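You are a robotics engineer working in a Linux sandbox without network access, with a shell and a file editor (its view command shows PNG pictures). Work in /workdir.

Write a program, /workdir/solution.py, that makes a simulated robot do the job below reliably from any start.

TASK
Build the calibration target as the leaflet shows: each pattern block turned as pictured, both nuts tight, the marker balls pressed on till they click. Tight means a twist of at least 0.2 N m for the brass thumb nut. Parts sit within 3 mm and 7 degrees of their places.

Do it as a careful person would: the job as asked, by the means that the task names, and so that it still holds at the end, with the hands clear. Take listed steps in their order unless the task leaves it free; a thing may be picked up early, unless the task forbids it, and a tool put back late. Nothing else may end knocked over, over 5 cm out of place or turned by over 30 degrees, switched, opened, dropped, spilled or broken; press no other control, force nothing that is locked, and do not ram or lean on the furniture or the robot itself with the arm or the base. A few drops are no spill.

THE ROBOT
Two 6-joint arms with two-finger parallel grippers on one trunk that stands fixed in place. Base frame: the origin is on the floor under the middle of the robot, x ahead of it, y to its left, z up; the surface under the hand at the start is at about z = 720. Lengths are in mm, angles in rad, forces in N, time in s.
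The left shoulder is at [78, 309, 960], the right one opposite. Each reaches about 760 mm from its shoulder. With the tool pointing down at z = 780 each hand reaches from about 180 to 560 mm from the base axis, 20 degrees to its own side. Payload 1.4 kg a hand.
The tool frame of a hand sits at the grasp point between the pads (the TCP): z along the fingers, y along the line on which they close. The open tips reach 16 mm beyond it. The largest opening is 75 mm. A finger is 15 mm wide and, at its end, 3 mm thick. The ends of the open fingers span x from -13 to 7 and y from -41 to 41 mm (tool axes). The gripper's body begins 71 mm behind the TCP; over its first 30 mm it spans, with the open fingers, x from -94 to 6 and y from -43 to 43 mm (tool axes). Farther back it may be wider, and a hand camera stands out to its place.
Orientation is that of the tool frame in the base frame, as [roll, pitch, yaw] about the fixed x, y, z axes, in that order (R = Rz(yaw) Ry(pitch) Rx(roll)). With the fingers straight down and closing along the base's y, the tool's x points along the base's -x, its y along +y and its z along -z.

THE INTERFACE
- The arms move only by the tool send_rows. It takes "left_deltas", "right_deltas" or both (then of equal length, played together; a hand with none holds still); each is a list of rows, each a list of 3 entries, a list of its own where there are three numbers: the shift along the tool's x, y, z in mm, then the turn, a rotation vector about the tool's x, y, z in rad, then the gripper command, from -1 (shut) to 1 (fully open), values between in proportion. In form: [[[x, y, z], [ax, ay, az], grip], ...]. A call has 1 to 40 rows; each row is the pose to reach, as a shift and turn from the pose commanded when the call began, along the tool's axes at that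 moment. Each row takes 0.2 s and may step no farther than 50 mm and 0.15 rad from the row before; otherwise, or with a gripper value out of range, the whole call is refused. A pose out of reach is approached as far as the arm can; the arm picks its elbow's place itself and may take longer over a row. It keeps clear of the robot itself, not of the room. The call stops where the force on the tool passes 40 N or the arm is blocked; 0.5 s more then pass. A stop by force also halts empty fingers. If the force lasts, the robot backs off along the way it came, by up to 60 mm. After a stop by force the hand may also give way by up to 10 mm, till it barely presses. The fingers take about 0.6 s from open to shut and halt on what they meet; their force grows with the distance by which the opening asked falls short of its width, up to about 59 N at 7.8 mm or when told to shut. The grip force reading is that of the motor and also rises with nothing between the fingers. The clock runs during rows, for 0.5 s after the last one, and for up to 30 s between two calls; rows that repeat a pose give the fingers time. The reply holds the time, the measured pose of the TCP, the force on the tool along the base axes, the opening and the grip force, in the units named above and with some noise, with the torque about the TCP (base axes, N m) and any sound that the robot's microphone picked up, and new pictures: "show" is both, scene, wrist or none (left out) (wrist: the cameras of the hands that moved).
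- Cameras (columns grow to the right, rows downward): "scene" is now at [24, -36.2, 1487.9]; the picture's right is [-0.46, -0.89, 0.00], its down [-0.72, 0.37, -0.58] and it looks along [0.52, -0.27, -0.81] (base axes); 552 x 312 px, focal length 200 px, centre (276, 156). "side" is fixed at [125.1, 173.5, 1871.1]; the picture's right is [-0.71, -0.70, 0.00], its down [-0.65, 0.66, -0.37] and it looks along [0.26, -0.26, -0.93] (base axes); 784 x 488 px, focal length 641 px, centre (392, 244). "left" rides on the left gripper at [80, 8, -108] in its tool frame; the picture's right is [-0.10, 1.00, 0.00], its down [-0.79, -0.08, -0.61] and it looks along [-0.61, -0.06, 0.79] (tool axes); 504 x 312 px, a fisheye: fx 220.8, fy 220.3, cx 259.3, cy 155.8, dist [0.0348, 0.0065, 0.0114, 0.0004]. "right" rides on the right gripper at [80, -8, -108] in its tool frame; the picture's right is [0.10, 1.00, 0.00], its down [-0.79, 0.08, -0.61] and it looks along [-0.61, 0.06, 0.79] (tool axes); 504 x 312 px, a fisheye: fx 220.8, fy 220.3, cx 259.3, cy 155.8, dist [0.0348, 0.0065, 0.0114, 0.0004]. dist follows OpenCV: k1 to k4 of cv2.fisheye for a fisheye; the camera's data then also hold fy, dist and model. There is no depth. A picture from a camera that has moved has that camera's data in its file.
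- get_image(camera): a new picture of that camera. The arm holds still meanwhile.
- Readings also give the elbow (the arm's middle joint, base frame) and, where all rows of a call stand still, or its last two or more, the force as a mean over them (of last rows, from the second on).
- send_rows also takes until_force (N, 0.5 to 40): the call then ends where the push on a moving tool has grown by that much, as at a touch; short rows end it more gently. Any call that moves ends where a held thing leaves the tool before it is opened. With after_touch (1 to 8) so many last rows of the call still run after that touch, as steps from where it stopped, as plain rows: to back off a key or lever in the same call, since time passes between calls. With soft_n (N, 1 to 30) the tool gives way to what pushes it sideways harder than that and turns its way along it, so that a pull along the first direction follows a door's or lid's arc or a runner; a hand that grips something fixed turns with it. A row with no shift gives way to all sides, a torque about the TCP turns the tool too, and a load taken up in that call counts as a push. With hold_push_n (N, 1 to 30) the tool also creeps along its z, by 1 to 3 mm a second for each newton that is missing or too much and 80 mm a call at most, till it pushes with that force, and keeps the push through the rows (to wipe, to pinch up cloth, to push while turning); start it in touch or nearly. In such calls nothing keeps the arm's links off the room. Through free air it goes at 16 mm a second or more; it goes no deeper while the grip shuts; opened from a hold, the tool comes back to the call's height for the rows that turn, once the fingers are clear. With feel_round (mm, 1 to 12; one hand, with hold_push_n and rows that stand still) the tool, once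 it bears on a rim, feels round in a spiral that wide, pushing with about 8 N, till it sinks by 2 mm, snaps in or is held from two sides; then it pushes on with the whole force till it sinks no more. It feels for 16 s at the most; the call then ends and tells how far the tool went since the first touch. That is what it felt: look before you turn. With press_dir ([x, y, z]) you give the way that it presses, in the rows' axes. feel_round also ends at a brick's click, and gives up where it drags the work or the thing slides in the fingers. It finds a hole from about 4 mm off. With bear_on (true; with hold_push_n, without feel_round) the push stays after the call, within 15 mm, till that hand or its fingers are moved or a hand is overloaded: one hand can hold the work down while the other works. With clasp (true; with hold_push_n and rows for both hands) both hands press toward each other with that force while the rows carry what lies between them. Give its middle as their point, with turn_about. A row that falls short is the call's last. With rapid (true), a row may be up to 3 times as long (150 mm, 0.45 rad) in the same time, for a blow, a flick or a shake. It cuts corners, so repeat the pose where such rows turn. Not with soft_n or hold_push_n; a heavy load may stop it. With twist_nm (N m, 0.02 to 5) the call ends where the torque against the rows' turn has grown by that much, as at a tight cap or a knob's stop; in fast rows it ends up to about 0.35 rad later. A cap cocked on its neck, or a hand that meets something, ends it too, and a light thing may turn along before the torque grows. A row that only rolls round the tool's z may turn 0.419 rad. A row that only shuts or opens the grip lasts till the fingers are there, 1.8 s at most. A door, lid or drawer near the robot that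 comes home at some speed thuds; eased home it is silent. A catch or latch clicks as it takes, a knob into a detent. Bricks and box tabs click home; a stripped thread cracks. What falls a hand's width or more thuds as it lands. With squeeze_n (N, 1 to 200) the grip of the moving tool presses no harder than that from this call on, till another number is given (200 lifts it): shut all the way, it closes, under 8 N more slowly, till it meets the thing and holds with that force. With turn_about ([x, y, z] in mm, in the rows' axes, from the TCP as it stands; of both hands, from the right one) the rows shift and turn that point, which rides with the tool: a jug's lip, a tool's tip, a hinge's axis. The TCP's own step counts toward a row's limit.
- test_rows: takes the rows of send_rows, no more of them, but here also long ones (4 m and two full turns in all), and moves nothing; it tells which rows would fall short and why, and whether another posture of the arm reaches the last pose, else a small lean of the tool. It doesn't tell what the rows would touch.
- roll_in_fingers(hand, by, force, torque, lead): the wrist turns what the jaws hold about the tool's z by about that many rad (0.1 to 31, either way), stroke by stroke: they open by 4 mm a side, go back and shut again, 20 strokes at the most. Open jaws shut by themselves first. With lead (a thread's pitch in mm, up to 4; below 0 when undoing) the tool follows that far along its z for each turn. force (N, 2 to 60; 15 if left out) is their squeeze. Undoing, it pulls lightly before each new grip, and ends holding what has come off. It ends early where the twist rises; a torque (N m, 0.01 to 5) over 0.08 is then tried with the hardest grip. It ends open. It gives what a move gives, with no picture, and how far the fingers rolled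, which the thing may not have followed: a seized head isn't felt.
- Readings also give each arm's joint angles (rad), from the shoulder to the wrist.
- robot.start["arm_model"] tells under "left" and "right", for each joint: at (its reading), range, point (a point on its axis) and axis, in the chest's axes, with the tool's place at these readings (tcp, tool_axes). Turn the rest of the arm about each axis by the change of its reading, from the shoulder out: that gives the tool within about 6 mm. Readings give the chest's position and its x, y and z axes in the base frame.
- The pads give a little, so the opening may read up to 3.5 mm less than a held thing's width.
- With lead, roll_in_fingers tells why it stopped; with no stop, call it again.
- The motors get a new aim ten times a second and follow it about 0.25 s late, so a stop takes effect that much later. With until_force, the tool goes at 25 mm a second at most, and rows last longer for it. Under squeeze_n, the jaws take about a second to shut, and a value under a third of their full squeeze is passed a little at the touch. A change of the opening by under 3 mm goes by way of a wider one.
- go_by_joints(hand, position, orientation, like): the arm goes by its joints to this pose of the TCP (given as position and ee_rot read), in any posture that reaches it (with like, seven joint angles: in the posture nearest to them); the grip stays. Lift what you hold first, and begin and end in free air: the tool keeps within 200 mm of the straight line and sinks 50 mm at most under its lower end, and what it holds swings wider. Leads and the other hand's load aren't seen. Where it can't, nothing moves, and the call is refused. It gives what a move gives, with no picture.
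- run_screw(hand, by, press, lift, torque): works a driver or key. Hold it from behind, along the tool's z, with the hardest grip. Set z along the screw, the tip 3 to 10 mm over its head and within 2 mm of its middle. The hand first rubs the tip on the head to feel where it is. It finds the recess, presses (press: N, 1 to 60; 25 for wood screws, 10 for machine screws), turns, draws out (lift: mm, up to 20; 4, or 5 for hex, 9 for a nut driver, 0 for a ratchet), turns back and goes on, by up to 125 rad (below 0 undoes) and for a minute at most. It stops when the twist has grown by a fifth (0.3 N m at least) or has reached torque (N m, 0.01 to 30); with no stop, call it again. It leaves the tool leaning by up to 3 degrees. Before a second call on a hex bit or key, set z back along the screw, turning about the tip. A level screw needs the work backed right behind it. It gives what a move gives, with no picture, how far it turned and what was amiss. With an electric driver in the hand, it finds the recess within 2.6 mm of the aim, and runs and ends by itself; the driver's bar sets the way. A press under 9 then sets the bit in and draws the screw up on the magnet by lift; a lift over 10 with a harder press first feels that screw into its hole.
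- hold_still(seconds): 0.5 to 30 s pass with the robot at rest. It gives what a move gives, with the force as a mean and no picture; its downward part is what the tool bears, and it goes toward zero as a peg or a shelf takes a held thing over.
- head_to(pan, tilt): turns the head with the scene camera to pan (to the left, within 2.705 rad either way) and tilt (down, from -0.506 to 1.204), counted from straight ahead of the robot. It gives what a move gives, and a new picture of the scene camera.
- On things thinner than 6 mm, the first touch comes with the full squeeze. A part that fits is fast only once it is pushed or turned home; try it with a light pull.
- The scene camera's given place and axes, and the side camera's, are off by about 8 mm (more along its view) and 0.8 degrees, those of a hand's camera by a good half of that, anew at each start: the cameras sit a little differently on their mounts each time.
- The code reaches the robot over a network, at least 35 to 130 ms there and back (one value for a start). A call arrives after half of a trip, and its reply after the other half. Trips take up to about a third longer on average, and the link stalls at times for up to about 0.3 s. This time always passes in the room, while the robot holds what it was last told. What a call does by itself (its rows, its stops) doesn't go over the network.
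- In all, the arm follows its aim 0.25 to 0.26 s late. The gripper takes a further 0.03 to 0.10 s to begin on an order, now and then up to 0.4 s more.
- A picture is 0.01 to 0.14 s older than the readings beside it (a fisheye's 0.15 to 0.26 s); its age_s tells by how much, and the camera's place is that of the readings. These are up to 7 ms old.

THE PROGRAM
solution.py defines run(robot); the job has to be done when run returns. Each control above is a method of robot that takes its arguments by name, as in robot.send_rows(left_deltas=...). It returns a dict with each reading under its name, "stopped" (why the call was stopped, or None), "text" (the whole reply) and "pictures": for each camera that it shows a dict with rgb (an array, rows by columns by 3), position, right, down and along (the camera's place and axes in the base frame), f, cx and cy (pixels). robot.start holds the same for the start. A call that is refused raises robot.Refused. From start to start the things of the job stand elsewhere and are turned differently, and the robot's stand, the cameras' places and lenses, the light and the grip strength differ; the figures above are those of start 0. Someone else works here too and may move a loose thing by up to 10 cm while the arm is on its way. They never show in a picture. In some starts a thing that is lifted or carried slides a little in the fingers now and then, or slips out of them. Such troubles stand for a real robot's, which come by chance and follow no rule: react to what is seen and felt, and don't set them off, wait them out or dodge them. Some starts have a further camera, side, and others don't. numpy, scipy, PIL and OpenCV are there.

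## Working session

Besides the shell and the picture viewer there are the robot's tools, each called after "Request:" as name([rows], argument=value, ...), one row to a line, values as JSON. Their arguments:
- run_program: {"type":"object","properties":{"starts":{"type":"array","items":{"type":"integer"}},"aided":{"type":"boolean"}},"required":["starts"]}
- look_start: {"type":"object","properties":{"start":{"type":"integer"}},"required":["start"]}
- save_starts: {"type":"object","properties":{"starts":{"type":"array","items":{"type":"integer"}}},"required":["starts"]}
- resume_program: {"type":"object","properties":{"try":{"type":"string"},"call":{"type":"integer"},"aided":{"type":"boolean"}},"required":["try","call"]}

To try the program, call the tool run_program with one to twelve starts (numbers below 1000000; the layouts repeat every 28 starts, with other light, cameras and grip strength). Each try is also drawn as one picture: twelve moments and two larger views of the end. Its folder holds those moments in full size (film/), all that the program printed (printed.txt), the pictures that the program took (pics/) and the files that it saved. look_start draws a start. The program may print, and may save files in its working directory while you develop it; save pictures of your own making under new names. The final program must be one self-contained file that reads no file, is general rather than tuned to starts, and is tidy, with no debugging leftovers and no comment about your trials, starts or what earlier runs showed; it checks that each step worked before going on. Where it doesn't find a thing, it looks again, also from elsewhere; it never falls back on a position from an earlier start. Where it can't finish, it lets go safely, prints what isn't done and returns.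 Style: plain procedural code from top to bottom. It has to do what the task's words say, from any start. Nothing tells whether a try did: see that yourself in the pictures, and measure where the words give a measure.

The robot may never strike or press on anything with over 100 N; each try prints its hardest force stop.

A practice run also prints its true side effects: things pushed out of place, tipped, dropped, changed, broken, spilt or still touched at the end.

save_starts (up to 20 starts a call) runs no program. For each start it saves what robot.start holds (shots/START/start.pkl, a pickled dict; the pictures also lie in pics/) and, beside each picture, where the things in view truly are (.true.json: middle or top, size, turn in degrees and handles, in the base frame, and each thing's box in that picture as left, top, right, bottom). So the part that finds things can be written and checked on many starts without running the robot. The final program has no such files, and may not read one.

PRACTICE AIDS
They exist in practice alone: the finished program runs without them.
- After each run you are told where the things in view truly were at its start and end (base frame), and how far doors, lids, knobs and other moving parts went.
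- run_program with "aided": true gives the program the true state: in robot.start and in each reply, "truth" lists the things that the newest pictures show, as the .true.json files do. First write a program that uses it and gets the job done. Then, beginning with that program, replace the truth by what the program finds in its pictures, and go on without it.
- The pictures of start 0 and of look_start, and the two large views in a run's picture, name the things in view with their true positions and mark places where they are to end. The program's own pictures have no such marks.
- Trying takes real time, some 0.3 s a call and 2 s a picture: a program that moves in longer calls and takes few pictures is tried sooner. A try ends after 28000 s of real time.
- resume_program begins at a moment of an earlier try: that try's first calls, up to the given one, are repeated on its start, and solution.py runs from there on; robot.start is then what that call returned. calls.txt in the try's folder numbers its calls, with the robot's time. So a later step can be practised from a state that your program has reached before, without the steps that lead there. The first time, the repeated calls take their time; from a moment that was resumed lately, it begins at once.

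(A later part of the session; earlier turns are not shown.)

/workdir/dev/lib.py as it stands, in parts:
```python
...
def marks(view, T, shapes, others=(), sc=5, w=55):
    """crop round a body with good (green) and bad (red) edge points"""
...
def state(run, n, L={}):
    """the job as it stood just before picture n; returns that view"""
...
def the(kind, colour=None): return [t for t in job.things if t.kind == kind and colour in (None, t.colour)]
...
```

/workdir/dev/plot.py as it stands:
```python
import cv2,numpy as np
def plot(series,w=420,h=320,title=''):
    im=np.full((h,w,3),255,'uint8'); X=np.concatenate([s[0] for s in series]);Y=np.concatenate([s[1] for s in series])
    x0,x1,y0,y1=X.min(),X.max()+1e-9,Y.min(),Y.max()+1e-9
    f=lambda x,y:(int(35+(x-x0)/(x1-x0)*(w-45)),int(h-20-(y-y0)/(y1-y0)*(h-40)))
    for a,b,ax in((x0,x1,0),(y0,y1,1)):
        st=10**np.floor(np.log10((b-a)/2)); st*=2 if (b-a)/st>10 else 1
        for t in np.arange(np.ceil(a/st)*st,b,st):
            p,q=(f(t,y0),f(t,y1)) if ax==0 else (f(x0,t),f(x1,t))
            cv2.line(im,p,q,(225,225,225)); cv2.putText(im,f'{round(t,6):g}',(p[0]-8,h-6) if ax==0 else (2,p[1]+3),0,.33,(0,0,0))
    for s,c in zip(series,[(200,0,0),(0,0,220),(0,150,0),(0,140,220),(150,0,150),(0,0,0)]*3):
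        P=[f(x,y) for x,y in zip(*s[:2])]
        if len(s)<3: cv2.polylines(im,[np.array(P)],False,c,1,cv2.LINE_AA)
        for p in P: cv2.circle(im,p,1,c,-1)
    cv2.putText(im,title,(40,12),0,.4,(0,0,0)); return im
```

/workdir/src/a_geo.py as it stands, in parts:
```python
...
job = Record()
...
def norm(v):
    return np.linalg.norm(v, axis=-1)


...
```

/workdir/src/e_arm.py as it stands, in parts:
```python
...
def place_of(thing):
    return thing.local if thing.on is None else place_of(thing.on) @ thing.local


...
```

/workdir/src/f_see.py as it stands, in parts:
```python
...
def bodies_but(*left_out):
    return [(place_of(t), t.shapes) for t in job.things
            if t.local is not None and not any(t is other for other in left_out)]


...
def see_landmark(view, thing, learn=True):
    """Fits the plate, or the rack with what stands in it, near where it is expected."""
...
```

```bash
cd /workdir; cat src/j_do.py; cat dev/xb.py
```

```text
# ---------------------------------------------------------------- picking up and putting down

def must(worked, what):
    if not worked:
        raise Setback(what)


def look_round(arm, free=True):
    """A view, with the plate and rack placed as it shows them. Only a hand that touches nothing is calibrated on."""
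    view = look(arm)
    view.shows = []
    for thing in (job.rack, job.plate):
        if norm((place_of(thing) - arm.local)[:3, 3]) < 330:
            loosen(thing, 0.3, 0.002)
            if see_landmark(view, thing, free):
                view.shows.append(thing.kind)
    return view


def rely_on(view, thing):
    """Makes sure that the plate or rack is where the view was expected to show it."""
    if thing.kind not in view.shows:
        job.astray.append(thing)
        raise Setback(f"the {thing.kind} doesn't show where it was")


def see_waiting(view, thing):
    """Checks that a part is still where it was, and notes its pose as the view shows it."""
    T = place_of(thing)
    if thing.on is not None:
        fit = see_part(view, thing, T, SEATED)
        if not fit.good:
            rely_on(view, thing.on)
            thing.on, thing.local = None, None
        must(fit.good, f"the {thing.kind} doesn't show where it was")
        return fit.pose
    fit = see_part(view, thing, settled(T), STANDING)
    if thing.kind == "block" and fit.good:
        turned = [see_part(view, thing, fit.pose @ pose(rz(k * np.pi / 2)), SEATED) for k in (1, 2, 3)]
        fit = max([fit] + [other for other in turned if other.share > fit.share + 0.08], key=lambda f: f.share)
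    if not fit.good:
        x, y = T[:2, 3]
        if not search([view], thing, (x - 230, x + 230, y - 230, y + 230)):
            thing.local = None
        raise Setback(f"the {thing.colour} {thing.kind} has moved")
    put(thing, fit.pose)
    return fit.pose


def holds(arm, thing):
    return -4.5 < arm.gap - KINDS[thing.kind].width < 2.5


def pick_up(arm, thing, tool):
    grip = inv(place_of(thing)) @ tool
    over = max(corners_of(thing.shapes)[:, 2].max() - grip[2, 3], 0) + 30
    arm.opening = KINDS[thing.kind].width + 16
    travel(arm, shift(Z * (over + 35)) @ tool)
    T = see_waiting(look_round(arm), thing)
    for up in (over, 0):
        must(glide(arm, shift(Z * up) @ T @ grip, 4), "the hand was stopped")
        T = see_waiting(look_round(arm, up > 0), thing)
    for _ in range(2):
        dbg('grip miss', show(inv(T @ grip) @ arm.local))
        if norm((T @ grip - arm.local)[:3, 3]) > 1.6:
            must(nudge(arm, T @ grip), "the hand was stopped")
            T = see_waiting(look_round(arm, False), thing)
    set_fingers(arm, 0, squeeze_n=200)
    must(holds(arm, thing), f"the grip missed the {thing.kind}")
    view = look_round(arm, False)
    fit = see_part(view, thing, place_of(thing), GRIPPED)
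    put(thing, fit.pose if fit.good else T, arm)
    arm.load, thing.gripped = thing, thing.local
    dbg('gripped', arm.gap, show(grip @ thing.local))
    must(glide(arm, shift(Z * 20) @ arm.local, 3, rest=0), f"the {thing.kind} didn't come up")


def see_load(arm, free=True):
    """Looks at the held part, which may have slid in the fingers."""
    thing = arm.load
    must(holds(arm, thing), f"the {thing.kind} has slipped out")
    view = look_round(arm, free)
    fit = see_part(view, thing, arm.local @ thing.gripped, HELD / (25 if thing.kind == "post" else 1))
    if fit.share < 0.75:
        slid = see_part(view, thing, arm.local @ thing.gripped, SLID)
        if slid.good and slid.share > fit.share + 0.15:
            fit, thing.gripped = slid, inv(arm.local) @ slid.pose
            dbg('SLID')
    put(thing, fit.pose if fit.good else arm.local @ thing.gripped, arm)
    return view


def let_go(arm):
    """Opens the fingers a little and lifts them off the part."""
    thing = arm.load
    set_fingers(arm, KINDS[thing.kind].width + 8)
    T, arm.load = place_of(thing), None
    put(thing, T, job.plate if gap_to(swept(*[settled(place_of(job.plate))] * 2), thing) < 0 else None)
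    top = apply(T, corners_of(thing.shapes))[:, 2].max()
    glide(arm, shift(Z * (top + 35 - arm.local[2, 3])) @ arm.local, 5)


def set_down(arm, T):
    thing = arm.load
    travel(arm, shift(Z * 20) @ T @ inv(thing.local))
    see_load(arm)
    glide(arm, shift(-Z * 2.5) @ T @ inv(thing.local), 3)
    let_go(arm)
    see_waiting(look_round(arm), thing)


def miss_of(thing, T):
    """A part's sideways distance from a pose, and how far its highest end is above it."""
    local = inv(T) @ place_of(thing)
    return norm(local[:2, 3]), local[2, 3] + (88 * abs(local[2, 1]) if thing.kind == "bar" else 0)


def insert(arm, seat, spin):
    """Brings the held part over its seat by eye and lowers it; where it lands on the rim, tries again beside that."""
    thing, kind = arm.load, KINDS[seat.kind]

    def tool_for(up, aside=(0, 0)):
        heading = np.arctan2(-arm.local[0, 1], arm.local[1, 1])
        return shift(rz(heading) @ [*aside, up]) @ place_of(seat) @ spin @ inv(thing.local)

    def height(free=False):
        see_load(arm, free)
        dbg('  at', show(inv(place_of(seat)) @ place_of(thing) @ inv(spin)), np.round(job.reply[arm.name + '_wrist_force']), job.reply.get('heard'))
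        return miss_of(thing, place_of(seat) @ spin)[1]

    travel(arm, tool_for(kind.rim + 32))
    rely_on(see_load(arm), job.plate)
    for aside in SEARCH_PATTERN:
        must(glide(arm, tool_for(kind.rim + 14, aside), 4), "the hand was stopped")
        for up in (8, 3):
            height(free=True)
            nudge(arm, tool_for(kind.rim + up, aside))
        height()
        nudge(arm, tool_for(max(kind.rim - 9, kind.rest - 4), aside))
        heard = bool(job.reply.get("heard"))
        if height() < kind.rim - 2.5:
            for push in (3, 3, 3):
                nudge(arm, tool_for(kind.rest - push))
                heard |= bool(job.reply.get("heard"))
                if height() < kind.rest + 2 and (heard or seat.kind != "ball"):
                    return
        dbg('RETRY', seat.kind)
        glide(arm, shift(Z * (kind.rim + 28 - miss_of(thing, place_of(seat))[1])) @ arm.local, 5, rest=0)
    raise Setback(f"the {thing.kind} doesn't go in")


SEARCH_PATTERN = [(0, 0), (0, 0), (1.5, 0), (-1.5, 0), (0, 1.3), (0, -1.3), (3, 0), (-3, 0), (0, 0), (4.5, 0), (-4.5, 0)]


def sits(view, seat):
    """Whether the view shows a part upright in its seat."""
    thing, kind = seat.part, KINDS[seat.kind]
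    T = place_of(seat) @ shift(Z * kind.rest)
    fit = see_part(view, thing, T, RESTING)
    local = inv(T) @ fit.pose
    dbg('sits', show(local))
    return fit.good and norm(local[:3, 3]) < 3 and lean_of(local) < 0.09


def take(thing, move):
    """Begins a planned move."""
    grip = inv(place_of(thing)) @ move.pick
    dbg('MOVE', thing.kind, thing.colour, move.arm.name, round(move.cost, 2), 'tilt', round(np.degrees(np.pi - lean_of(move.pick))), show(place_of(thing))[[0, 1, 5]], '->', show(place_of(move.goal))[[0, 1, 2]], 'clock', job.reply['clock'], 'cpu', round(time.process_time()))
    thing.goal, thing.spin = move.goal, pose(rz(yaw_of(inv(place_of(move.goal)) @ move.drop @ inv(grip))))
    pick_up(move.arm, thing, move.pick)


def deliver(arm):
    """Takes the held part to where it was bound."""
    thing = arm.load
    if thing.goal.on is None:
        return set_down(arm, thing.goal.local @ thing.spin)
    insert(arm, thing.goal, thing.spin)
    let_go(arm)
    must(sits(look_round(arm), thing.goal), f"the {thing.kind} doesn't sit right")
    put(thing, place_of(thing.goal), job.plate)
    thing.goal.filled = True


def back_off(arm):
    """Frees a hand after a setback and lifts it, with what it still holds."""
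    if arm.load and not holds(arm, arm.load):
        arm.load.on, arm.load.local, arm.load = None, None, None
    if not arm.load and arm.opening == 0:
        set_fingers(arm, arm.gap + 10)
    if not arm.parked:
        follow(arm, climb(arm, arm.local, 0, np.clip(900 - arm.local[2, 3], 5, 60)))


def persist(step, *arguments):
    """Repeats a step until it says that it is done."""
    for _ in range(8):
        try:
            while job.astray:
                regain(job.astray[-1])
                job.astray.pop()
            for arm in job.arms.values():
                if arm.load:
                    deliver(arm)
            if step(*arguments):
                return
        except Setback as why:
            print("setback:", why)
            dbg('SETBACK', why)
            for arm in job.arms.values():
                back_off(arm)
    raise Setback("too many setbacks")


# ---------------------------------------------------------------- the leaflet's steps

def clear_away(seat, goal):
    """Moves a part out of the plate's way."""
    thing, way = seat.part, swept(settled(place_of(job.plate)), goal)
    if thing.local is None:
        find_again(thing)
    if thing.on is not None or gap_to(way, thing) > 22:
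        return True
    around = surroundings(thing)
    there = grips(thing, goal @ seat.local, surroundings(*job.things), 8)
    move = plan_set_down(thing, grips(thing, place_of(thing), around, 16), there, around, [way])
    must(move.cost < np.inf, f"no way to grip the {thing.kind}")
    take(thing, move)
    return False


def pulled(arm, T, force):
    """The posture to command so that the soft arm, at T, pulls with a force."""
    q = joints_for(arm, T)
    return q + slopes(lambda x: true_pose(arm.name, x, job.errors)[:3, 3], q).T @ force / JOINT_STIFFNESS


def pull_plate(goal):
    """Slides the plate toward the goal by the rib between two pockets."""
    now = settled(place_of(job.plate))
    way = (goal - now)[:3, 3]
    dbg('PULL', show(now), show(goal))
    if norm(way) < 22:
        return True
    around, fingers, options = surroundings(job.plate), finger_cloud(32), []
    for arm, y, tilt in product(job.arms.values(), (-23, 23), TILTS[2:6]):
        grip = tool_pose([-62, y, DECK + 1.5], 0, tilt) @ shift([-6, 0, -17])
        lever = abs(np.cross([-62, y, 0], way)[2]) / norm(way)
        cost = sum(strain(arm, T @ grip) + crowding(around, T @ grip, fingers) for T in (now, goal)) + tilt / 5 + lever / 100
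        options.append((cost, arm, grip))
    cost, arm, grip = min(options, key=lambda option: option[0])
    must(cost < np.inf, "no way to grip the plate")
    arm.opening = 32.0
    travel(arm, shift(Z * 55) @ now @ grip)
    for up in (22, 0):
        rely_on(look_round(arm), job.plate)
        must(glide(arm, shift(Z * up) @ place_of(job.plate) @ grip, 4), "the hand was stopped")
    look_round(arm, False)
    nudge(arm, place_of(job.plate) @ grip)
    set_fingers(arm, 0, squeeze_n=200)
    dbg('rib', arm.gap, show(inv(place_of(job.plate) @ grip) @ arm.local))
    must(9 < arm.gap < 15, "the grip missed the plate's rib")
    start, n = arm.local, int(norm(way) / 5) + 1
    shares = [0] * 4 + [k / n for k in range(n)] + [1] * 8
    pulls = [3, 6, 9, 12] + [12] * (n + 4) + [9, 6, 3, 0]
    send(arm, [pulled(arm, shift(way * share) @ start, way / norm(way) * pull) for share, pull in zip(shares, pulls)])
    note_landmark(job.plate, arm.local @ inv(start) @ now, 8, 0.06)
    send(arm, [arm.joints])
    set_fingers(arm, 32)
    glide(arm, shift(Z * 80) @ arm.local)
    rely_on(look_round(arm), job.plate)
    return False


def seat_part(seat):
    if not seat.filled:
        if seat.part.local is None:
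            find_again(seat.part)
        take(seat.part, plan_move(seat.part, seat))
    return seat.filled


def twist_on(arm):
    return job.reply[arm.name + "_torque"][2]


def turn_hand(arm, seat, headings, heights, pace):
    n = int(max(abs(headings[1] - headings[0]) / pace, abs(heights[1] - heights[0]) / 2.5)) + 2
    return [joints_for(arm, nut_grip(seat, *step)) for step in np.linspace(*zip(headings, heights), n)]


def tighten(seat):
    """Runs a nut down with a light grip, stroke by stroke, and tries after each whether a hard grip meets resistance."""
    arm, first, last = widest_stroke(seat)
    must(first - last > 1.0, "no room to turn the nut")
    arm.opening, heading, idle = 42.0, first, []
    travel(arm, nut_grip(seat, first, 45))
    rely_on(look_round(arm), job.plate)
    must(glide(arm, nut_grip(seat, first, 18), 4), "the hand was stopped")
    for _ in range(int(70 / (first - last - 0.4))):
        view = look_round(arm)
        rely_on(view, job.plate)
        dbg('nut height', show(inv(place_of(seat)) @ see_part(view, seat.part, place_of(seat) @ shift(Z * 2), RESTING).pose))
        must(follow(arm, turn_hand(arm, seat, (heading, first), (18, 18), 0.135) + turn_hand(arm, seat, (first, first), (18, 7), 1)), "the hand was stopped")
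        set_fingers(arm, 0, squeeze_n=22)
        must(holds(arm, seat.part), "the grip missed the nut")
        heading = last + 0.5
        must(follow(arm, turn_hand(arm, seat, (first, heading), (5, 5), 0.12)), "the hand was stopped")
        idle.append(twist_on(arm))
        set_fingers(arm, 0, squeeze_n=200)
        twists = []
        for turn in (0.15, 0.07, 0.07, 0.07, 0.07, 0.07):
            follow(arm, turn_hand(arm, seat, (heading, heading - turn), (5, 5), 0.05))
            heading -= turn
            twists.append(twist_on(arm) - min(np.median(idle), 0.1))
            if not 0.12 < twists[-1] < 0.42:
                break
        dbg('stroke', idle[-1], np.round(twists, 2).tolist(), arm.gap, show(inv(nut_grip(seat, heading, 5)) @ arm.local))
        send(arm, [arm.joints])
        set_fingers(arm, 42)
        if max(twists) > 0.33:
            glide(arm, shift(Z * 35) @ arm.local, 5)
            fit = see_part(look_round(arm), seat.part, place_of(seat), RESTING)
            return True
    return False


def build():
    """Goes through the leaflet."""
    find_kit()
    job.seats = leaflet_steps()
    goal = work_place(job.seats)
    for seat in job.seats:
        persist(clear_away, seat, goal)
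    persist(pull_plate, goal)
    for seat in job.seats:
        persist(seat_part, seat)
        if seat.kind == "nut":
            persist(tighten, seat)
        seat.done = True


def run(robot):
    set_up(robot)
    try:
        build()
    except (Setback, robot.Refused) as why:
        print("stopped:", why)
        print("not done:", ", ".join(f"{seat.colour} {seat.kind}" for seat in job.seats if not seat.done) or "everything")
    for arm in job.arms.values():
        park(arm)
# ---- experiment harness (not part of the final program)
import pickle, time, os, sys
np.set_printoptions(precision=1, suppress=True, linewidth=200)
cv2.setNumThreads(1)
class Logged:
    def __init__(s, robot):
        s.robot = robot; s.start = robot.start; s.Refused = robot.Refused; s.file = open('log.pkl', 'wb'); s.n = -1
        s.keep('start', {}, robot.start)
    def keep(s, name, kw, r):
        s.n += 1
        lean = {**r, 'pictures': {c: {k: v for k, v in p.items() if k != 'rgb'} for c, p in (r.get('pictures') or {}).items()}}
        pickle.dump(dict(name=name, tag='', kw=kw, r=lean, state=snapshot() if s.n else None), s.file); s.file.flush()
    def __getattr__(s, name):
        def f(**kw):
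            r = getattr(s.robot, name)(**kw)
            s.keep(name, kw, r)
            if r.get('truth'): job.truth = r['truth']
            extra = [l for l in r['text'].split('\n') if l and not l.startswith(('clock', 'left_', 'right_', 'chest', 'head pan', 'right joints allow', 'left joints allow', 'stops so far'))]
            if extra and name != 'get_image': dbg('!!', ' | '.join(extra)[:300])
            return r
        return f
def snapshot():
    who = lambda on: None if on is None else getattr(on, 'name', None) or [t is on for t in job.things].index(True)
    return dict(errors=job.errors, doubt=job.doubt, mounts={h: a.mount for h, a in job.arms.items()}, span=getattr(job, 'kit_span', None),
                things=[(t.kind, t.colour, who(t.on), t.local, {k: v for k, v in vars(t).items() if k in ('gripped', 'spin')}) for t in job.things])
def dbg(*a):
    with open('dbg.txt', 'a') as f: print('#%d' % (job.robot.n + getattr(job, 'ncalls', 0)), *a, file=f)
def show(T):
    v = untwist(T); return np.r_[v[:3], np.degrees(v[3:])].round(1)
_run = run
def run(robot):
    try: _run(Logged(robot))
    except SystemExit: print('gave up')
    dbg('END', job.reply['clock'], 'cpu', round(time.process_time()), show(place_of(job.plate)))
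```

```bash
cd /workdir; cat dev/lib.py dev/dry.py dev/ed.py dev/s.sh dev/d.sh; ls . dev runs | head -150
```

```text
import glob,sys,pickle
for f in sorted(glob.glob('/workdir/src/*.py')): exec(open(f).read())
sys.path.insert(0,'/workdir/dev')
from vw import load,mont,pics,folder
from plot import plot
np.set_printoptions(precision=2,suppress=True,linewidth=200)
def reading(r,h): return pose(Rotation.from_euler('xyz', r[h + '_ee_rot']).as_matrix(), r[h + '_position'])
def track(runs,h):
    L=load(runs[0])
    for r in runs[1:]: L=L+load(r)[1:]
    C=reading(L[0]['r'],h); out=[]
    for e in L[1:]:
        rows=e['kw'].get(h+'_deltas')
        if rows:
            Q=[backward(h,C@twist(r[0]+r[1])) for r in rows]; C=C@twist(rows[-1][0]+rows[-1][1])
            out.append((e['tag'],np.array(Q),backward(h,reading(e['r'],h)),e['r']))
    return out
def restore(name):
    vars(job).update(pickle.load(open(f'/workdir/tmp/ck_{name}.pkl', 'rb')))
def views_of(run):
    L=load(run)
    for i,e in enumerate(L):
        if 'left_position' in e['r']: take_readings(e['r'])
        if e['name']=='get_image' and e['kw']['camera'] in SIDE:
            arm=job.arms[e['kw']['camera']]; v=make_view(e['r']['pictures'][arm.name]); v.arm,v.joints,v.gap=arm,arm.joints,arm.gap; locate(v); v.i=i; v.tag=e['tag']
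            yield v
def upright(v,T,w=16,z0=-4,z1=44,k=6):
    """picture mapped on the vertical plane through T's origin that faces the camera"""
    eye=(inv(T)@v.pose)[:3,3]; u=np.cross(Z,eye); u/=norm(u)
    a,b=np.meshgrid(np.arange(-w,w,1/k)+.5/k,np.arange(z1,z0,-1/k)-.5/k)
    im=sample(v.image,project(v,apply(inv(v.pose)@T,a[...,None]*u+b[...,None]*Z)))
    im=np.clip(im[:,:,::-1]*1.3,0,255).astype('uint8').copy()
    for z in range(0,z1,5): y=int((z1-z)*k); cv2.line(im,(0,y),(int(w*k*(.7 if z%10==0 else .5)),y),(0,0,255))
    for z in range(0,z1,2): im[int((z1-z)*k),w*k]=(0,0,255)
    cv2.putText(im,f'{v.i} d{norm(eye):.0f} e{np.degrees(np.arcsin(eye[2]/norm(eye))):.0f} a{np.degrees(np.arctan2(eye[1],eye[0])):.0f}',(2,12),0,.4,(0,255,255)); return im

def show(T):
    v = untwist(T); return np.r_[v[:3], np.degrees(v[3:])].round(1)
def overlay(view, things=None, sc=2):
    im = cv2.resize(np.clip(view.image[:, :, ::-1] * 1.3, 0, 255).astype('uint8'), None, fx=sc, fy=sc, interpolation=cv2.INTER_CUBIC)
    for t in (job.things if things is None else things):
        e = visible_edges(view, place_of(t), t.shapes, bodies_but(t))
        for u, v in (project(view, apply(inv(view.pose) @ place_of(t), e.P)) + .5) * sc - .5:
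            cv2.circle(im, (int(round(u)), int(round(v))), 0, (0, 0, 255), -1)
    return im
import time
cv2.setNumThreads(1)
lay=pickle.load(open('/workdir/tmp/layouts.pkl','rb'))
def dbg(*a): pass
def marks(view, T, shapes, others=(), sc=5, w=55):
    """crop round a body with good (green) and bad (red) edge points"""
    e = visible_edges(view, T, shapes, list(others)); uv = project(view, apply(inv(view.pose) @ T, e.P))
    c = project(view, apply(inv(view.pose) @ T, [corners_of(shapes).mean(0)]))[0].astype(int)
    big = cv2.copyMakeBorder(view.image, 300, 300, 300, 300, 0)
    im = cv2.resize(np.clip(big[c[1]-w+300:c[1]+w+300, c[0]-w+300:c[0]+w+300, ::-1] * 1.3, 0, 255).astype('uint8'), None, fx=sc, fy=sc, interpolation=cv2.INTER_CUBIC)
    if len(uv):
        off, trust = find_edges(view, uv, e, 2)
        for (u, v), o, t in zip((uv - c + w + .5) * sc - .5, off, trust):
            cv2.circle(im, (int(round(u)), int(round(v))), 1, (255, 0, 0) if t <= .3 else (0, 255, 0) if abs(o) < .8 else (0, 0, 255), -1)
    return im
def state(run, n, L={}):
    """the job as it stood just before picture n; returns that view"""
    if run not in L: L[run] = load(run)
    e = L[run][n]; s = e['state']
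    set_up(Record(start=L[run][0]['r'])); job.errors, job.doubt = s['errors'], s['doubt']
    for h in SIDE: job.arms[h].mount = s['mounts'][h]
    take_readings([x['r'] for x in L[run][:n + 1] if 'left_position' in x['r']][-1])
    for k, c, *_ in s['things']: new_thing(k, c)
    for t, (_, _, on, local, more) in zip(job.things, s['things']):
        t.on, t.local = job.arms[on] if on in SIDE else None if on is None else job.things[on], local; vars(t).update(more)
        if on in SIDE: t.on.load = t
    if job.things: job.plate, job.rack = job.things[:2]
    job.kit_span = s['span']
    arm = job.arms[e['kw']['camera']]; v = make_view(e['r']['pictures'][arm.name]); v.arm, v.joints, v.gap = arm, arm.joints, arm.gap
    return locate(v)
def the(kind, colour=None): return [t for t in job.things if t.kind == kind and colour in (None, t.colour)]
def cmds(run, h):
    """per send_rows call of a hand: index, commanded postures, reading after, reply"""
    L = load(run); C = reading(L[0]['r'], h); out = []
    for i, e in enumerate(L):
        rows = e['kw'].get(h + '_deltas')
        if rows:
            Q = [backward(h, C @ twist(r[0] + r[1])) for r in rows]; C = C @ twist(rows[-1][0] + rows[-1][1])
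            out.append((i, np.array(Q), backward(h, reading(e['r'], h)), e['r']))
            if e['r']['stopped']: C = reading(e['r'], h)
        if e['name'] == 'go_by_joints' and e['kw']['hand'] == h: C = pose(Rotation.from_euler('xyz', e['kw']['orientation']).as_matrix(), e['kw']['position'])
    return out
def tau_of(r, h):
    q = backward(h, reading(r, h)); T = forward(h, q)
    J = slopes(lambda x: np.r_[forward(h, x)[:3, 3], T[:3, :3] @ untwist(inv(T) @ forward(h, x))[3:]], q)
    return J.T @ np.r_[r.get(h + '_mean force', r[h + '_wrist_force']), 1e3 * np.array(r[h + '_torque'])]
def I(x): return ' '.join('%d' % v for v in np.round(x))
def top(title='', k=.62):
    h = relief(bodies_but(), 1)[50:750, 200:1330]; im = cv2.applyColorMap(np.clip((h - TABLE) * 5, 0, 255).astype('uint8'), cv2.COLORMAP_VIRIDIS)[::-1, ::-1].copy()
    for t in job.things:
        if t.local is not None and t.kind in ('block', 'nut', 'level', 'bar'):
            p = place_of(t); cv2.putText(im, t.colour[:2], (int(580 - p[1, 3]) - 12, int(850 - p[0, 3]) + 5), 0, .7, (0, 0, 255), 2)
    for s in (1, -1):
        for r in (500, 680): cv2.circle(im, (580 - 300 * s, 790), r, (200, 200, 200), 1)
    im = cv2.resize(im, None, fx=k, fy=k, interpolation=cv2.INTER_AREA); cv2.putText(im, str(title), (5, 20), 0, .7, (255, 255, 255), 2); return im
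exec(open('dev/lib.py').read())
def world(s):
    set_up(Record(start=pickle.load(open(f'shots/{s}/start.pkl','rb')))); P,K,tr=lay[s]
    job.plate=new_thing('plate','plate'); note_landmark(job.plate,P,0,0); job.rack=new_thing('rack','wood'); note_landmark(job.rack,K,0,0)
    job.keep_off.append((P,[box('black',220,0,0,320,190,440)]))
    for k,c in enumerate(["black", "blue", "blue", "red", "red"]):
        put(new_thing('post',c),K@shift([RACK_ROW,(k-2)*RACK_PITCH,RACK_TOP]),job.rack); put(new_thing('ball','pearl'),K@shift([-RACK_ROW,(k-2)*RACK_PITCH,RACK_TOP]),job.rack)
    for t in tr:
        c = t['name'].split()[0]; T = on_table(*t['centre'][:2], np.radians(t['yaw'] + 90))
        k=('block',c) if 'block' in t['name'] else {'striped':('bar','white'),'round':('level','lime'),'brass':('nut','brass')}.get(c)
        if k: put(new_thing(*k),T)
    ys=np.concatenate([apply(place_of(t),t.footprint)[:,1] for t in job.things]); job.kit_span=ys.min(),ys.max()
def tl(T): return round(np.degrees(np.arccos(-T[2,2])))
if __name__=='__main__':
  for s in [int(a) for a in sys.argv[1:]]:
    t0=time.time(); world(s); seats=leaflet_steps(); W=work_place(seats); way=swept(place_of(job.plate),W)
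    out=[f'{s}: {lay[s][0][0,3]:.0f},{lay[s][0][1,3]:.0f}->{W[0,3]:.0f},{W[1,3]:.0f} rack {gap_to(way,job.rack):.0f}/{gap_to(swept(W,W),job.rack):.0f} clear']
    for seat in seats:
        t=seat.part
        if t.on is None and gap_to(way,t)<22:
            ar=surroundings(t); m=plan_set_down(t,grips(t,place_of(t),ar,16),grips(t,W@seat.local,surroundings(*job.things),8),ar,[way])
            out.append(f'{t.kind[:2]}{m.cost:.1f}')
            if m.cost<np.inf: put(t,m.goal.local)
    put(job.plate,W); out.append('|')
    for seat in seats:
        t=seat.part
        for k in range(4):
            try: m=plan_move(t,seat)
            except Setback: out.append('FAIL'+t.kind); break
            out.append(f'{t.kind[0]}{m.arm.name[0].upper()}{tl(m.pick)}'+('' if m.goal is seat else '>')+(f'({m.cost:.1f})' if m.cost>1.5 else ''))
            if m.goal is seat: break
            put(t,m.goal.local)
        put(t,place_of(seat),job.plate)
        if t.kind=='nut': a,f,l=widest_stroke(seat); out.append(f'[{a and a.name[0]}{f-l:.1f}]')
    print(*out,round(time.time()-t0))
"""tiny helper: rep(file, old, new)"""
import glob
def rep(f, old, new):
    f = glob.glob(f'/workdir/src/{f}_*.py')[0] if len(f) == 1 else '/workdir/' + f
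    s = open(f).read()
    assert s.count(old) == 1, (f, s.count(old), old[:60])
    open(f, 'w').write(s.replace(old, new))
def fn(f, name, new):
    """replace a whole top-level function"""
    import re
    f = glob.glob(f'/workdir/src/{f}_*.py')[0]
    s = open(f).read()
    m = re.search(r'^def %s\(.*?(?=\n\n\n|\n*\Z)' % name, s, re.S | re.M)
    assert m, name
    rest = s[m.end():] if new.strip() else s[m.end():].lstrip('\n')
    open(f, 'w').write(s[:m.start()] + new.strip('\n') + rest)
#!/bin/bash
# s.sh RUN_START : one line per move, with setbacks
/workdir/dev/d.sh $1 ${2:-0} ${3:-99999} | awk '/MOVE/{printf "\n%s %s %s %s t%s", $1,$3,$4,substr($5,1,1),$8} /gripped/{printf " g%s,%s,%s", $4,$5,$6} /RETRY/{printf " R"} /SLID/{printf " SLID%s",$1} /RELAX/{printf " RELAX%s",$1} /!!/{printf " %s",substr($0,1,110)} /SETBACK/{$2="";printf " <%s>", substr($0,1,34)} /PULL/{printf " PULL"} /END/{printf "\n%s",$0} END{print ""}'
#!/bin/bash
# d.sh RUN_START from to [all]
f=$(python3 -c "import sys;sys.path.insert(0,'/workdir/dev');import glob;a='$1'.split('_');print(glob.glob(f'/workdir/runs/{int(a[0]):03d}_*start{a[1]}')[0])")/dbg.txt
awk -v a=$2 -v b=$3 '{n=substr($1,2)+0; if(n>=a&&n<=b)print}' $f | { if [ -z "$4" ]; then grep -v '^#[0-9]*     '; else cat; fi; } | sed 's/  */ /g; s/\[ /[/g' | cut -c1-190
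.:
dev
mk.sh
pics
runs
shots
solution.py
src
start0
tmp

dev:
ba.py
baf.py
d.sh
dry.py
e1.py
ed.py
exp_base.py
fails.py
kin.py
kin0.py
lay.py
lib.py
m0.py
mo.py
plot.py
s.sh
t.py
t2.py
t3.py
t4.py
vis.py
vw.py
x1.py
x10.py
x11.py
x12.py
x13.py
x14.py
x2.py
x3.py
x4.py
x5.py
x6.py
x7.py
x8.py
x9.py
xb.py
xb_old.py
xs.py

runs:
003_start1
004_start26
005_start0
007_start0
008_start0
009_start0
009_start28
010_start0
011_start0
012_start0
013_start0
014_start0
015_start0
016_start0
017_start0
018_start0
019_start0
020_start0
021_start0
022_start0
023_start1
023_start11
023_start13
023_start14
023_start17
023_start19
023_start2
023_start21
023_start23
023_start6
023_start7
023_start9
024_start10
024_start24
025_start0
025_start1
025_start10
025_start2
025_start24
025_start26
026_start1
026_start10
026_start26
```

View /workdir/start0/pics/000_side.png

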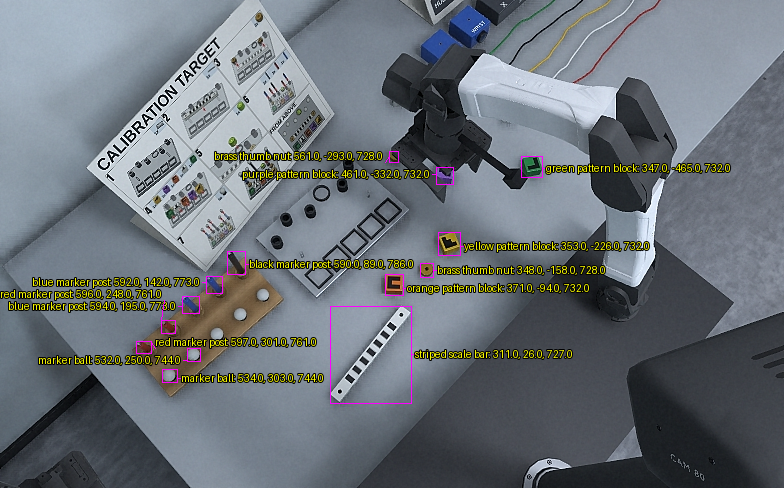

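```bash
cd /workdir; cat dev/x14.py; dev/s.sh 25_1; cp -r src tmp/src_025
```

```text
LAG = np.array([4, 11, 6, 5, 5.5, 5]) * 1e-3
def nudge2(arm, T, mode):
    start = backward(arm.name, arm.command); tip = [0, 0, 28]
    change = joints_for(arm, T) - arm.joints
    if mode >= 2 and mode != 4:
        J = slopes(lambda q: apply(forward(arm.name, q), tip), arm.joints)
        change = np.zeros(6); change[[1, 3, 4]] = np.linalg.solve(J[:, [1, 3, 4]], apply(T, tip) - apply(arm.local, tip))
    if mode == 4:
        change = backward(arm.name, shift(apply(T, tip) - apply(arm.local, tip)) @ arm.command) - start
    extra = np.zeros(6)
    if mode in (1, 3):
        extra = np.where(np.abs(change) > 0.0012, np.sign(change) * LAG - arm.play, 0)
    n = int(norm((T - arm.local)[:3, 3]) / 2) + 1
    return send(arm, [start + extra + change * min(k / n, 1) for k in range(1, n + 4)])
_send = send
def send(arm, postures, **o):
    last = backward(arm.name, arm.command)
    for q in postures:
        arm.play = np.clip(getattr(arm, 'play', 0) + q - last, -LAG, LAG); last = q
    return _send(arm, postures, **o)
def run(robot):
    global JOINT_LAG
    JOINT_LAG = LAG
    set_up(Logged(robot)); rng = np.random.default_rng(int(robot.start['left_position'][0] * 10)); out = []
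    arm = job.arms['right']
    for trial in range(9):
        r, t = rng.uniform(360, 450), rng.choice([.15, .3, .45]); r += 200 * t
        T = lookout(arm, r, 815, rng.uniform(0, .3), rng.uniform(-.8, .8), t)
        travel(arm, shift(Z * 60) @ T)
        for mode in rng.permutation(5):
            T2 = shift([*rng.normal(0, 1.5, 2), 0]) @ T
            glide(arm, shift(Z * 32) @ T, 10, rest=0); glide(arm, shift(Z * 14) @ T2, 4); row = []
            for up in (14, 8, 3, 2.5, -0.5):
                if up < 14: nudge2(arm, shift(Z * up) @ T2, mode)
                row.append(rz(-arm.joints[0]) @ (apply(arm.local, [0, 0, 28]) - apply(shift(Z * up) @ T2, [0, 0, 28])))
            out.append((mode, arm.joints[2], row))
    pickle.dump(out, open('out.pkl', 'wb'))

#36 block white l t9 g[0.6,0.,0.1
#56 block purple r t17 g[-0.3,-0.1,1.2
#74 block yellow r t9 g[0.2,0.1,0.1 PULL #98 !! right hand out of reach, approached as far as the arm can: row 30 (row 30: the arm would meet the robot RELAX#99 PULL
#103 bar white r t17 g[-0.1,0.5,0.7
#127 nut brass r t26 g[-0.7,-0.2,-0.9 R R R R R R R R R R R <#237  the nut doesn't go in> R
#378 nut brass r t17 g[0.,-0.2,1.1
#508 block green r t17 g[0.1,-0.3,1.2
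#535 block white l t9 g[-0.,-0.8,0.7
#562 block orange r t17 g[-0.3,0.2,0.8
#580 block orange r t17 g[0.1,1.,0.7
#604 block purple r t8 g[0.8,-0.1,1.5
#632 block yellow r t9 g[0.2,0.3,-0.2
#656 level lime r t17 g[1.5,-0.3,3.2
#684 post red l t26 g[3.4,-0.2,2.7
#714 post red l t17 g[1.,-0.3,2.6
#743 post blue l t34 g[-1.2,0.2,1.4 SLID#759 R
#781 post blue l t17 g[1.1,-0.6,-0.1 SLID#802 R SLID#811
#822 post black l t17 g[1.3,-1.,2.3
#850 ball pearl l t26 g[0.5,-0.8,-0.2 #871 !! heard: snap
#875 ball pearl l t17 g[-1.1,0.4,0.8 #897 !! heard: snap <#903  the ball doesn't sit right>
#904 ball pearl l t17 <#908  the ball doesn't show where > <#964  the pearl ball isn't to be f> <#1021  the pearl ball isn't to be > <#1078  the pearl ball isn't to be > <#1135  the pearl ball isn't to be > <#1192  the pearl ball isn't to be >
#1194 END 2304.7 cpu 120 [441.3 -2.2 719.7 -0.1 0. -0.8]
```

```bash
cd /workdir; for s in 0 10 26; do dev/s.sh 25_$s | grep -E 'post|ball|END' | cut -c1-110; done; grep -l feel_round dev/*.py; grep -h -A3 feel_round dev/x*.py | head -20
```

```text
#1158 END 1925.3 cpu 183 [436.9 -122. 719.7 -0.2 0.1 -1.8]
#1441 END 2251.8 cpu 168 [438.2 50.4 719.1 0. 0.1 1.9]
#661 post red l t34 g[-0.8,0.5,1. SLID#678 R R
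#709 post red l t17 g[0.5,0.,1.
#735 post blue l t41 g[1.9,0.,2.2 SLID#758 SLID#760 R SLID#769 R R R R R R R R R SLID#866 R <#867  the post do
#1067 END 2060.4 cpu 123 [437.4 -45.7 720. 0. 0. -1.8]
```

```bash
cd /workdir; dev/d.sh 25_26 661 708 a | grep -v 'rack\|plate' | cut -c1-100; echo; dev/d.sh 25_26 748 772 a | grep -v 'rack' | cut -c1-100
```

```text
#661 level 1.00/37 [-0. -0. -2.4 0.3 -1. -0. ]
#661 sits [-0. -0. -2.4 0.3 -1. -0. ]
#661 MOVE post red left 0.78 tilt 34 [524.7 285.2 -3.9] -> [483.9 -115.5 734.4] clock 1300.4 cpu 80
#664 post 0.79/48 [-0.4 0.1 -0.1 -0. -0. -0. ]
#666 post 0.76/52 [-0.5 0. -0.1 -0. -0. -0. ]
#668 post 0.83/58 [-0.5 0. -0.2 -0. -0. -0. ]
#668 grip miss [0.9 -1.4 -1.6 0.2 0. -0. ]
#670 post 0.86/62 [-0.5 0. -0.2 0. -0. -0. ]
#670 grip miss [4.7 -0.7 1.1 -0.2 0.6 -0.2]
#672 post 0.86/62 [-0.5 0. -0.2 -0. -0. -0. ]
#674 post 0.50/17 [0.6 -0.2 -0. 0. 0. -0. ]
#674 gripped 10.8 [-0.8 0.5 1. -0.2 0.2 -0. ]
#678 post 0.68/51 [-0. -0.4 0. 0.1 -0. -0. ]
#678 post 0.88/60 [2.7 -0.7 -0.4 0. 1.2 0. ]
#678 SLID
#680 post 0.88/59 [0. -0.1 0.1 -0. 0. -0. ]
#680 at [-2. 1.1 33.2 0.4 0.6 0.1] [4. -3. -0.] None
#682 post 0.87/60 [0. -0.1 0. -0. 0. 0. ]
#682 at [1.3 -1.8 32.1 -0.4 -0.4 0. ] [3. -3. -0.] None
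#684 post 0.87/58 [-0. -0.2 0. 0. 0. 0. ]
#684 at [-0.4 -0.1 29. -0.2 -0.2 -0. ] [-3. 3. -0.] None
#686 post 0.84/56 [-0. -0.2 -0. 0. -0. 0. ]
#686 at [3.2 -3.7 21.3 -0.7 -0.6 -0.1] [-0. 0. 0.] None
#686 RETRY post
#689 post 0.88/60 [0. -0.1 0. -0. 0. 0. ]
#689 at [1.9 -1.7 40.2 -0.3 -0.2 0.1] [-1. 1. 2.] None
#691 post 0.88/60 [-0. -0.2 -0. 0. -0. -0. ]
#691 at [-1.6 1.4 25.4 0.2 0.2 -0.1] [1. 1. 1.] None
#693 post 0.79/44 [-0. -0.2 0. 0.1 -0. -0. ]
#693 at [-2.9 2.5 20.6 0.5 0.5 -0.1] [-4. 4. 1.] None
#695 post 0.87/59 [0.1 -0.2 0.1 0. 0. -0. ]
#695 at [2.5 -2.9 18.8 -0.4 -0.2 -0.1] [-1. 0. 3.] None
#695 RETRY post
#698 post 0.90/61 [0. -0.1 0. -0. 0. -0. ]
#698 at [2.4 -2.8 40. -0.4 -0.3 0.2] [-0. 0. 1.] None
#700 post 0.86/59 [-0. -0.2 0. 0. -0. 0. ]
#700 at [-0.9 0.2 25.2 0.4 0.4 -0. ] [-1. -0. 1.] None
#702 post 0.86/59 [-0. -0.2 0. 0.1 -0. 0. ]
#702 at [0. -0.3 22.5 0.2 0.3 0. ] [-1. -1. 1.] None
#704 post 0.81/44 [-0. -0.2 0. 0.1 -0. -0. ]
#704 at [1.4 -2.1 17.5 -0.1 0.1 -0. ] [-1. 0. 2.] None
#706 post 0.64/16 [-0. -0.2 -0. 0.1 -0. 0. ]
#706 post 0.74/17 [-0.6 -0.2 7. 0.3 1. -0. ]
#706 at [1.4 -2.2 -1.5 -0.6 -0.6 -0.1] [1. -1. 4.] None

#750 plate 0.88/85 [440.5 -49.1 719.1 -0.2 0.2 -0.4]
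#750 post 0.83/60 [0.1 -0. 0.2 0. 0. 0. ]
#752 plate 0.95/159 [439.4 -48.2 721. -0.3 0.3 -0.6]
#752 post 0.74/46 [-0. -0. -0. 0. -0. -0.]
#752 post 0.74/46 [3.9 -0.3 -2.7 0.1 0.3 -0. ]
#752 at [-0.7 1. 28.8 0.5 0.2 0.3] [-3. 3. -0.] None
#754 plate 0.94/166 [439.5 -47.8 720.9 -0.3 0.4 -0.6]
#754 post 0.77/48 [-0. -0. -0. 0. -0. 0.]
#754 at [-0.7 -0.5 28.1 0.2 0.1 0.1] [1. -2. 0.] None
#756 plate 0.92/153 [440.2 -47.3 720.5 -0.3 0.4 -0.5]
#756 post 0.80/49 [-0. -0.1 -0.1 0. -0. -0. ]
#756 at [-1. -1.3 25.7 -0. -0. -0. ] [1. -1. 0.] None
#758 plate 0.87/188 [440.3 -47.2 720.3 -0.4 0.5 -0.6]
#758 post 0.70/30 [0. -0. -0. 0. 0. -0.]
#758 post 0.94/32 [3.7 -0.3 -1.5 0.4 3.1 0. ]
#758 SLID
#758 at [2.3 -4.5 17.7 2.2 1.4 0. ] [-0. -1. 2.] None
#760 plate 0.87/199 [440.8 -46.7 719.8 -0.4 0.6 -0.6]
#760 post 0.69/22 [0. -0. 0. -0. 0. -0.]
#760 post 0.93/26 [2. -0.2 -0.1 0.1 2.7 0. ]
#760 SLID
#760 at [4.7 -5.5 16.6 1.3 1. -0.1] [-2. 2. 9.] None
#762 plate 0.87/333 [440. -46.3 720.1 0.1 0.6 -0.5]
#762 post 0.53/10 [-0. -0. 0. 0. -0. 0.]
#762 post 0.56/10 [-0.4 -0.1 0. -0.2 0.8 0. ]
#762 at [6.2 -7. 4.7 -1.6 -1.4 -0.1] [-0. 0. 7.] None
#764 plate 0.89/335 [440.1 -45.7 720.2 0.2 0.7 -0.6]
#764 post 0.53/10 [-0. -0. 0. -0. 0. 0.]
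#764 post 0.56/10 [-0.5 -0.1 0. -0.2 1.3 -0. ]
#764 at [6.3 -7.2 4.5 -1.9 -1.8 -0.2] [-1. 2. 6.] None
#764 RETRY post
#767 plate 0.88/125 [437.7 -45.5 719.9 0.2 0.1 -1.2]
#767 post 0.71/35 [-0. -0.1 -0. -0. 0. 0. ]
#767 post 0.82/41 [0.3 -0.1 -1.7 -0.4 -3.9 -0. ]
#767 at [1.5 0.3 33.7 -0.1 0.8 0.4] [-2. 3. 0.] None
#769 plate 0.86/153 [437.3 -45.5 720.5 0. 0.1 -1.5]
#769 post 0.68/27 [-0. -0. 0. -0. 0. 0.]
#769 post 0.94/30 [-0.7 -0. 1.5 -0.2 -0.3 -0. ]
#769 SLID
#769 at [0.5 2.6 28.5 -0. 0.5 0.5] [1. -1. 1.] None
#771 plate 0.88/188 [436.4 -46.4 720.4 -0.2 0.2 -1.7]
#771 post 0.78/21 [0. -0. 0. -0. 0. 0.]
#771 at [0.5 3.5 22.5 0.5 0.5 0.6] [-2. 2. 1.] None
```

```bash
cd /workdir; export OMP_NUM_THREADS=1 OPENBLAS_NUM_THREADS=1; cat > tmp/a.py <<'E'
exec(open('dev/lib.py').read())
ims=[]
for run,n in [('25_26',666),('25_26',678),('25_26',700),('25_26',752),('25_26',756),('25_26',758),('25_26',762),('25_1',802)]:
    v=state(run,n); t=v.arm.load
    if t is None: t=min(the('post'),key=lambda t:norm((place_of(t)-v.arm.local)[:2,3]))
    see_landmark(v,job.plate,False); see_landmark(v,job.rack,False)
    ims.append(marks(v,place_of(t),t.shapes,bodies_but(t),sc=4,w=40))
cv2.imwrite('tmp/v.png',np.vstack([np.hstack(ims[:4]),np.hstack(ims[4:])]))
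E
python3 tmp/a.py
```

```text
(no output)
```

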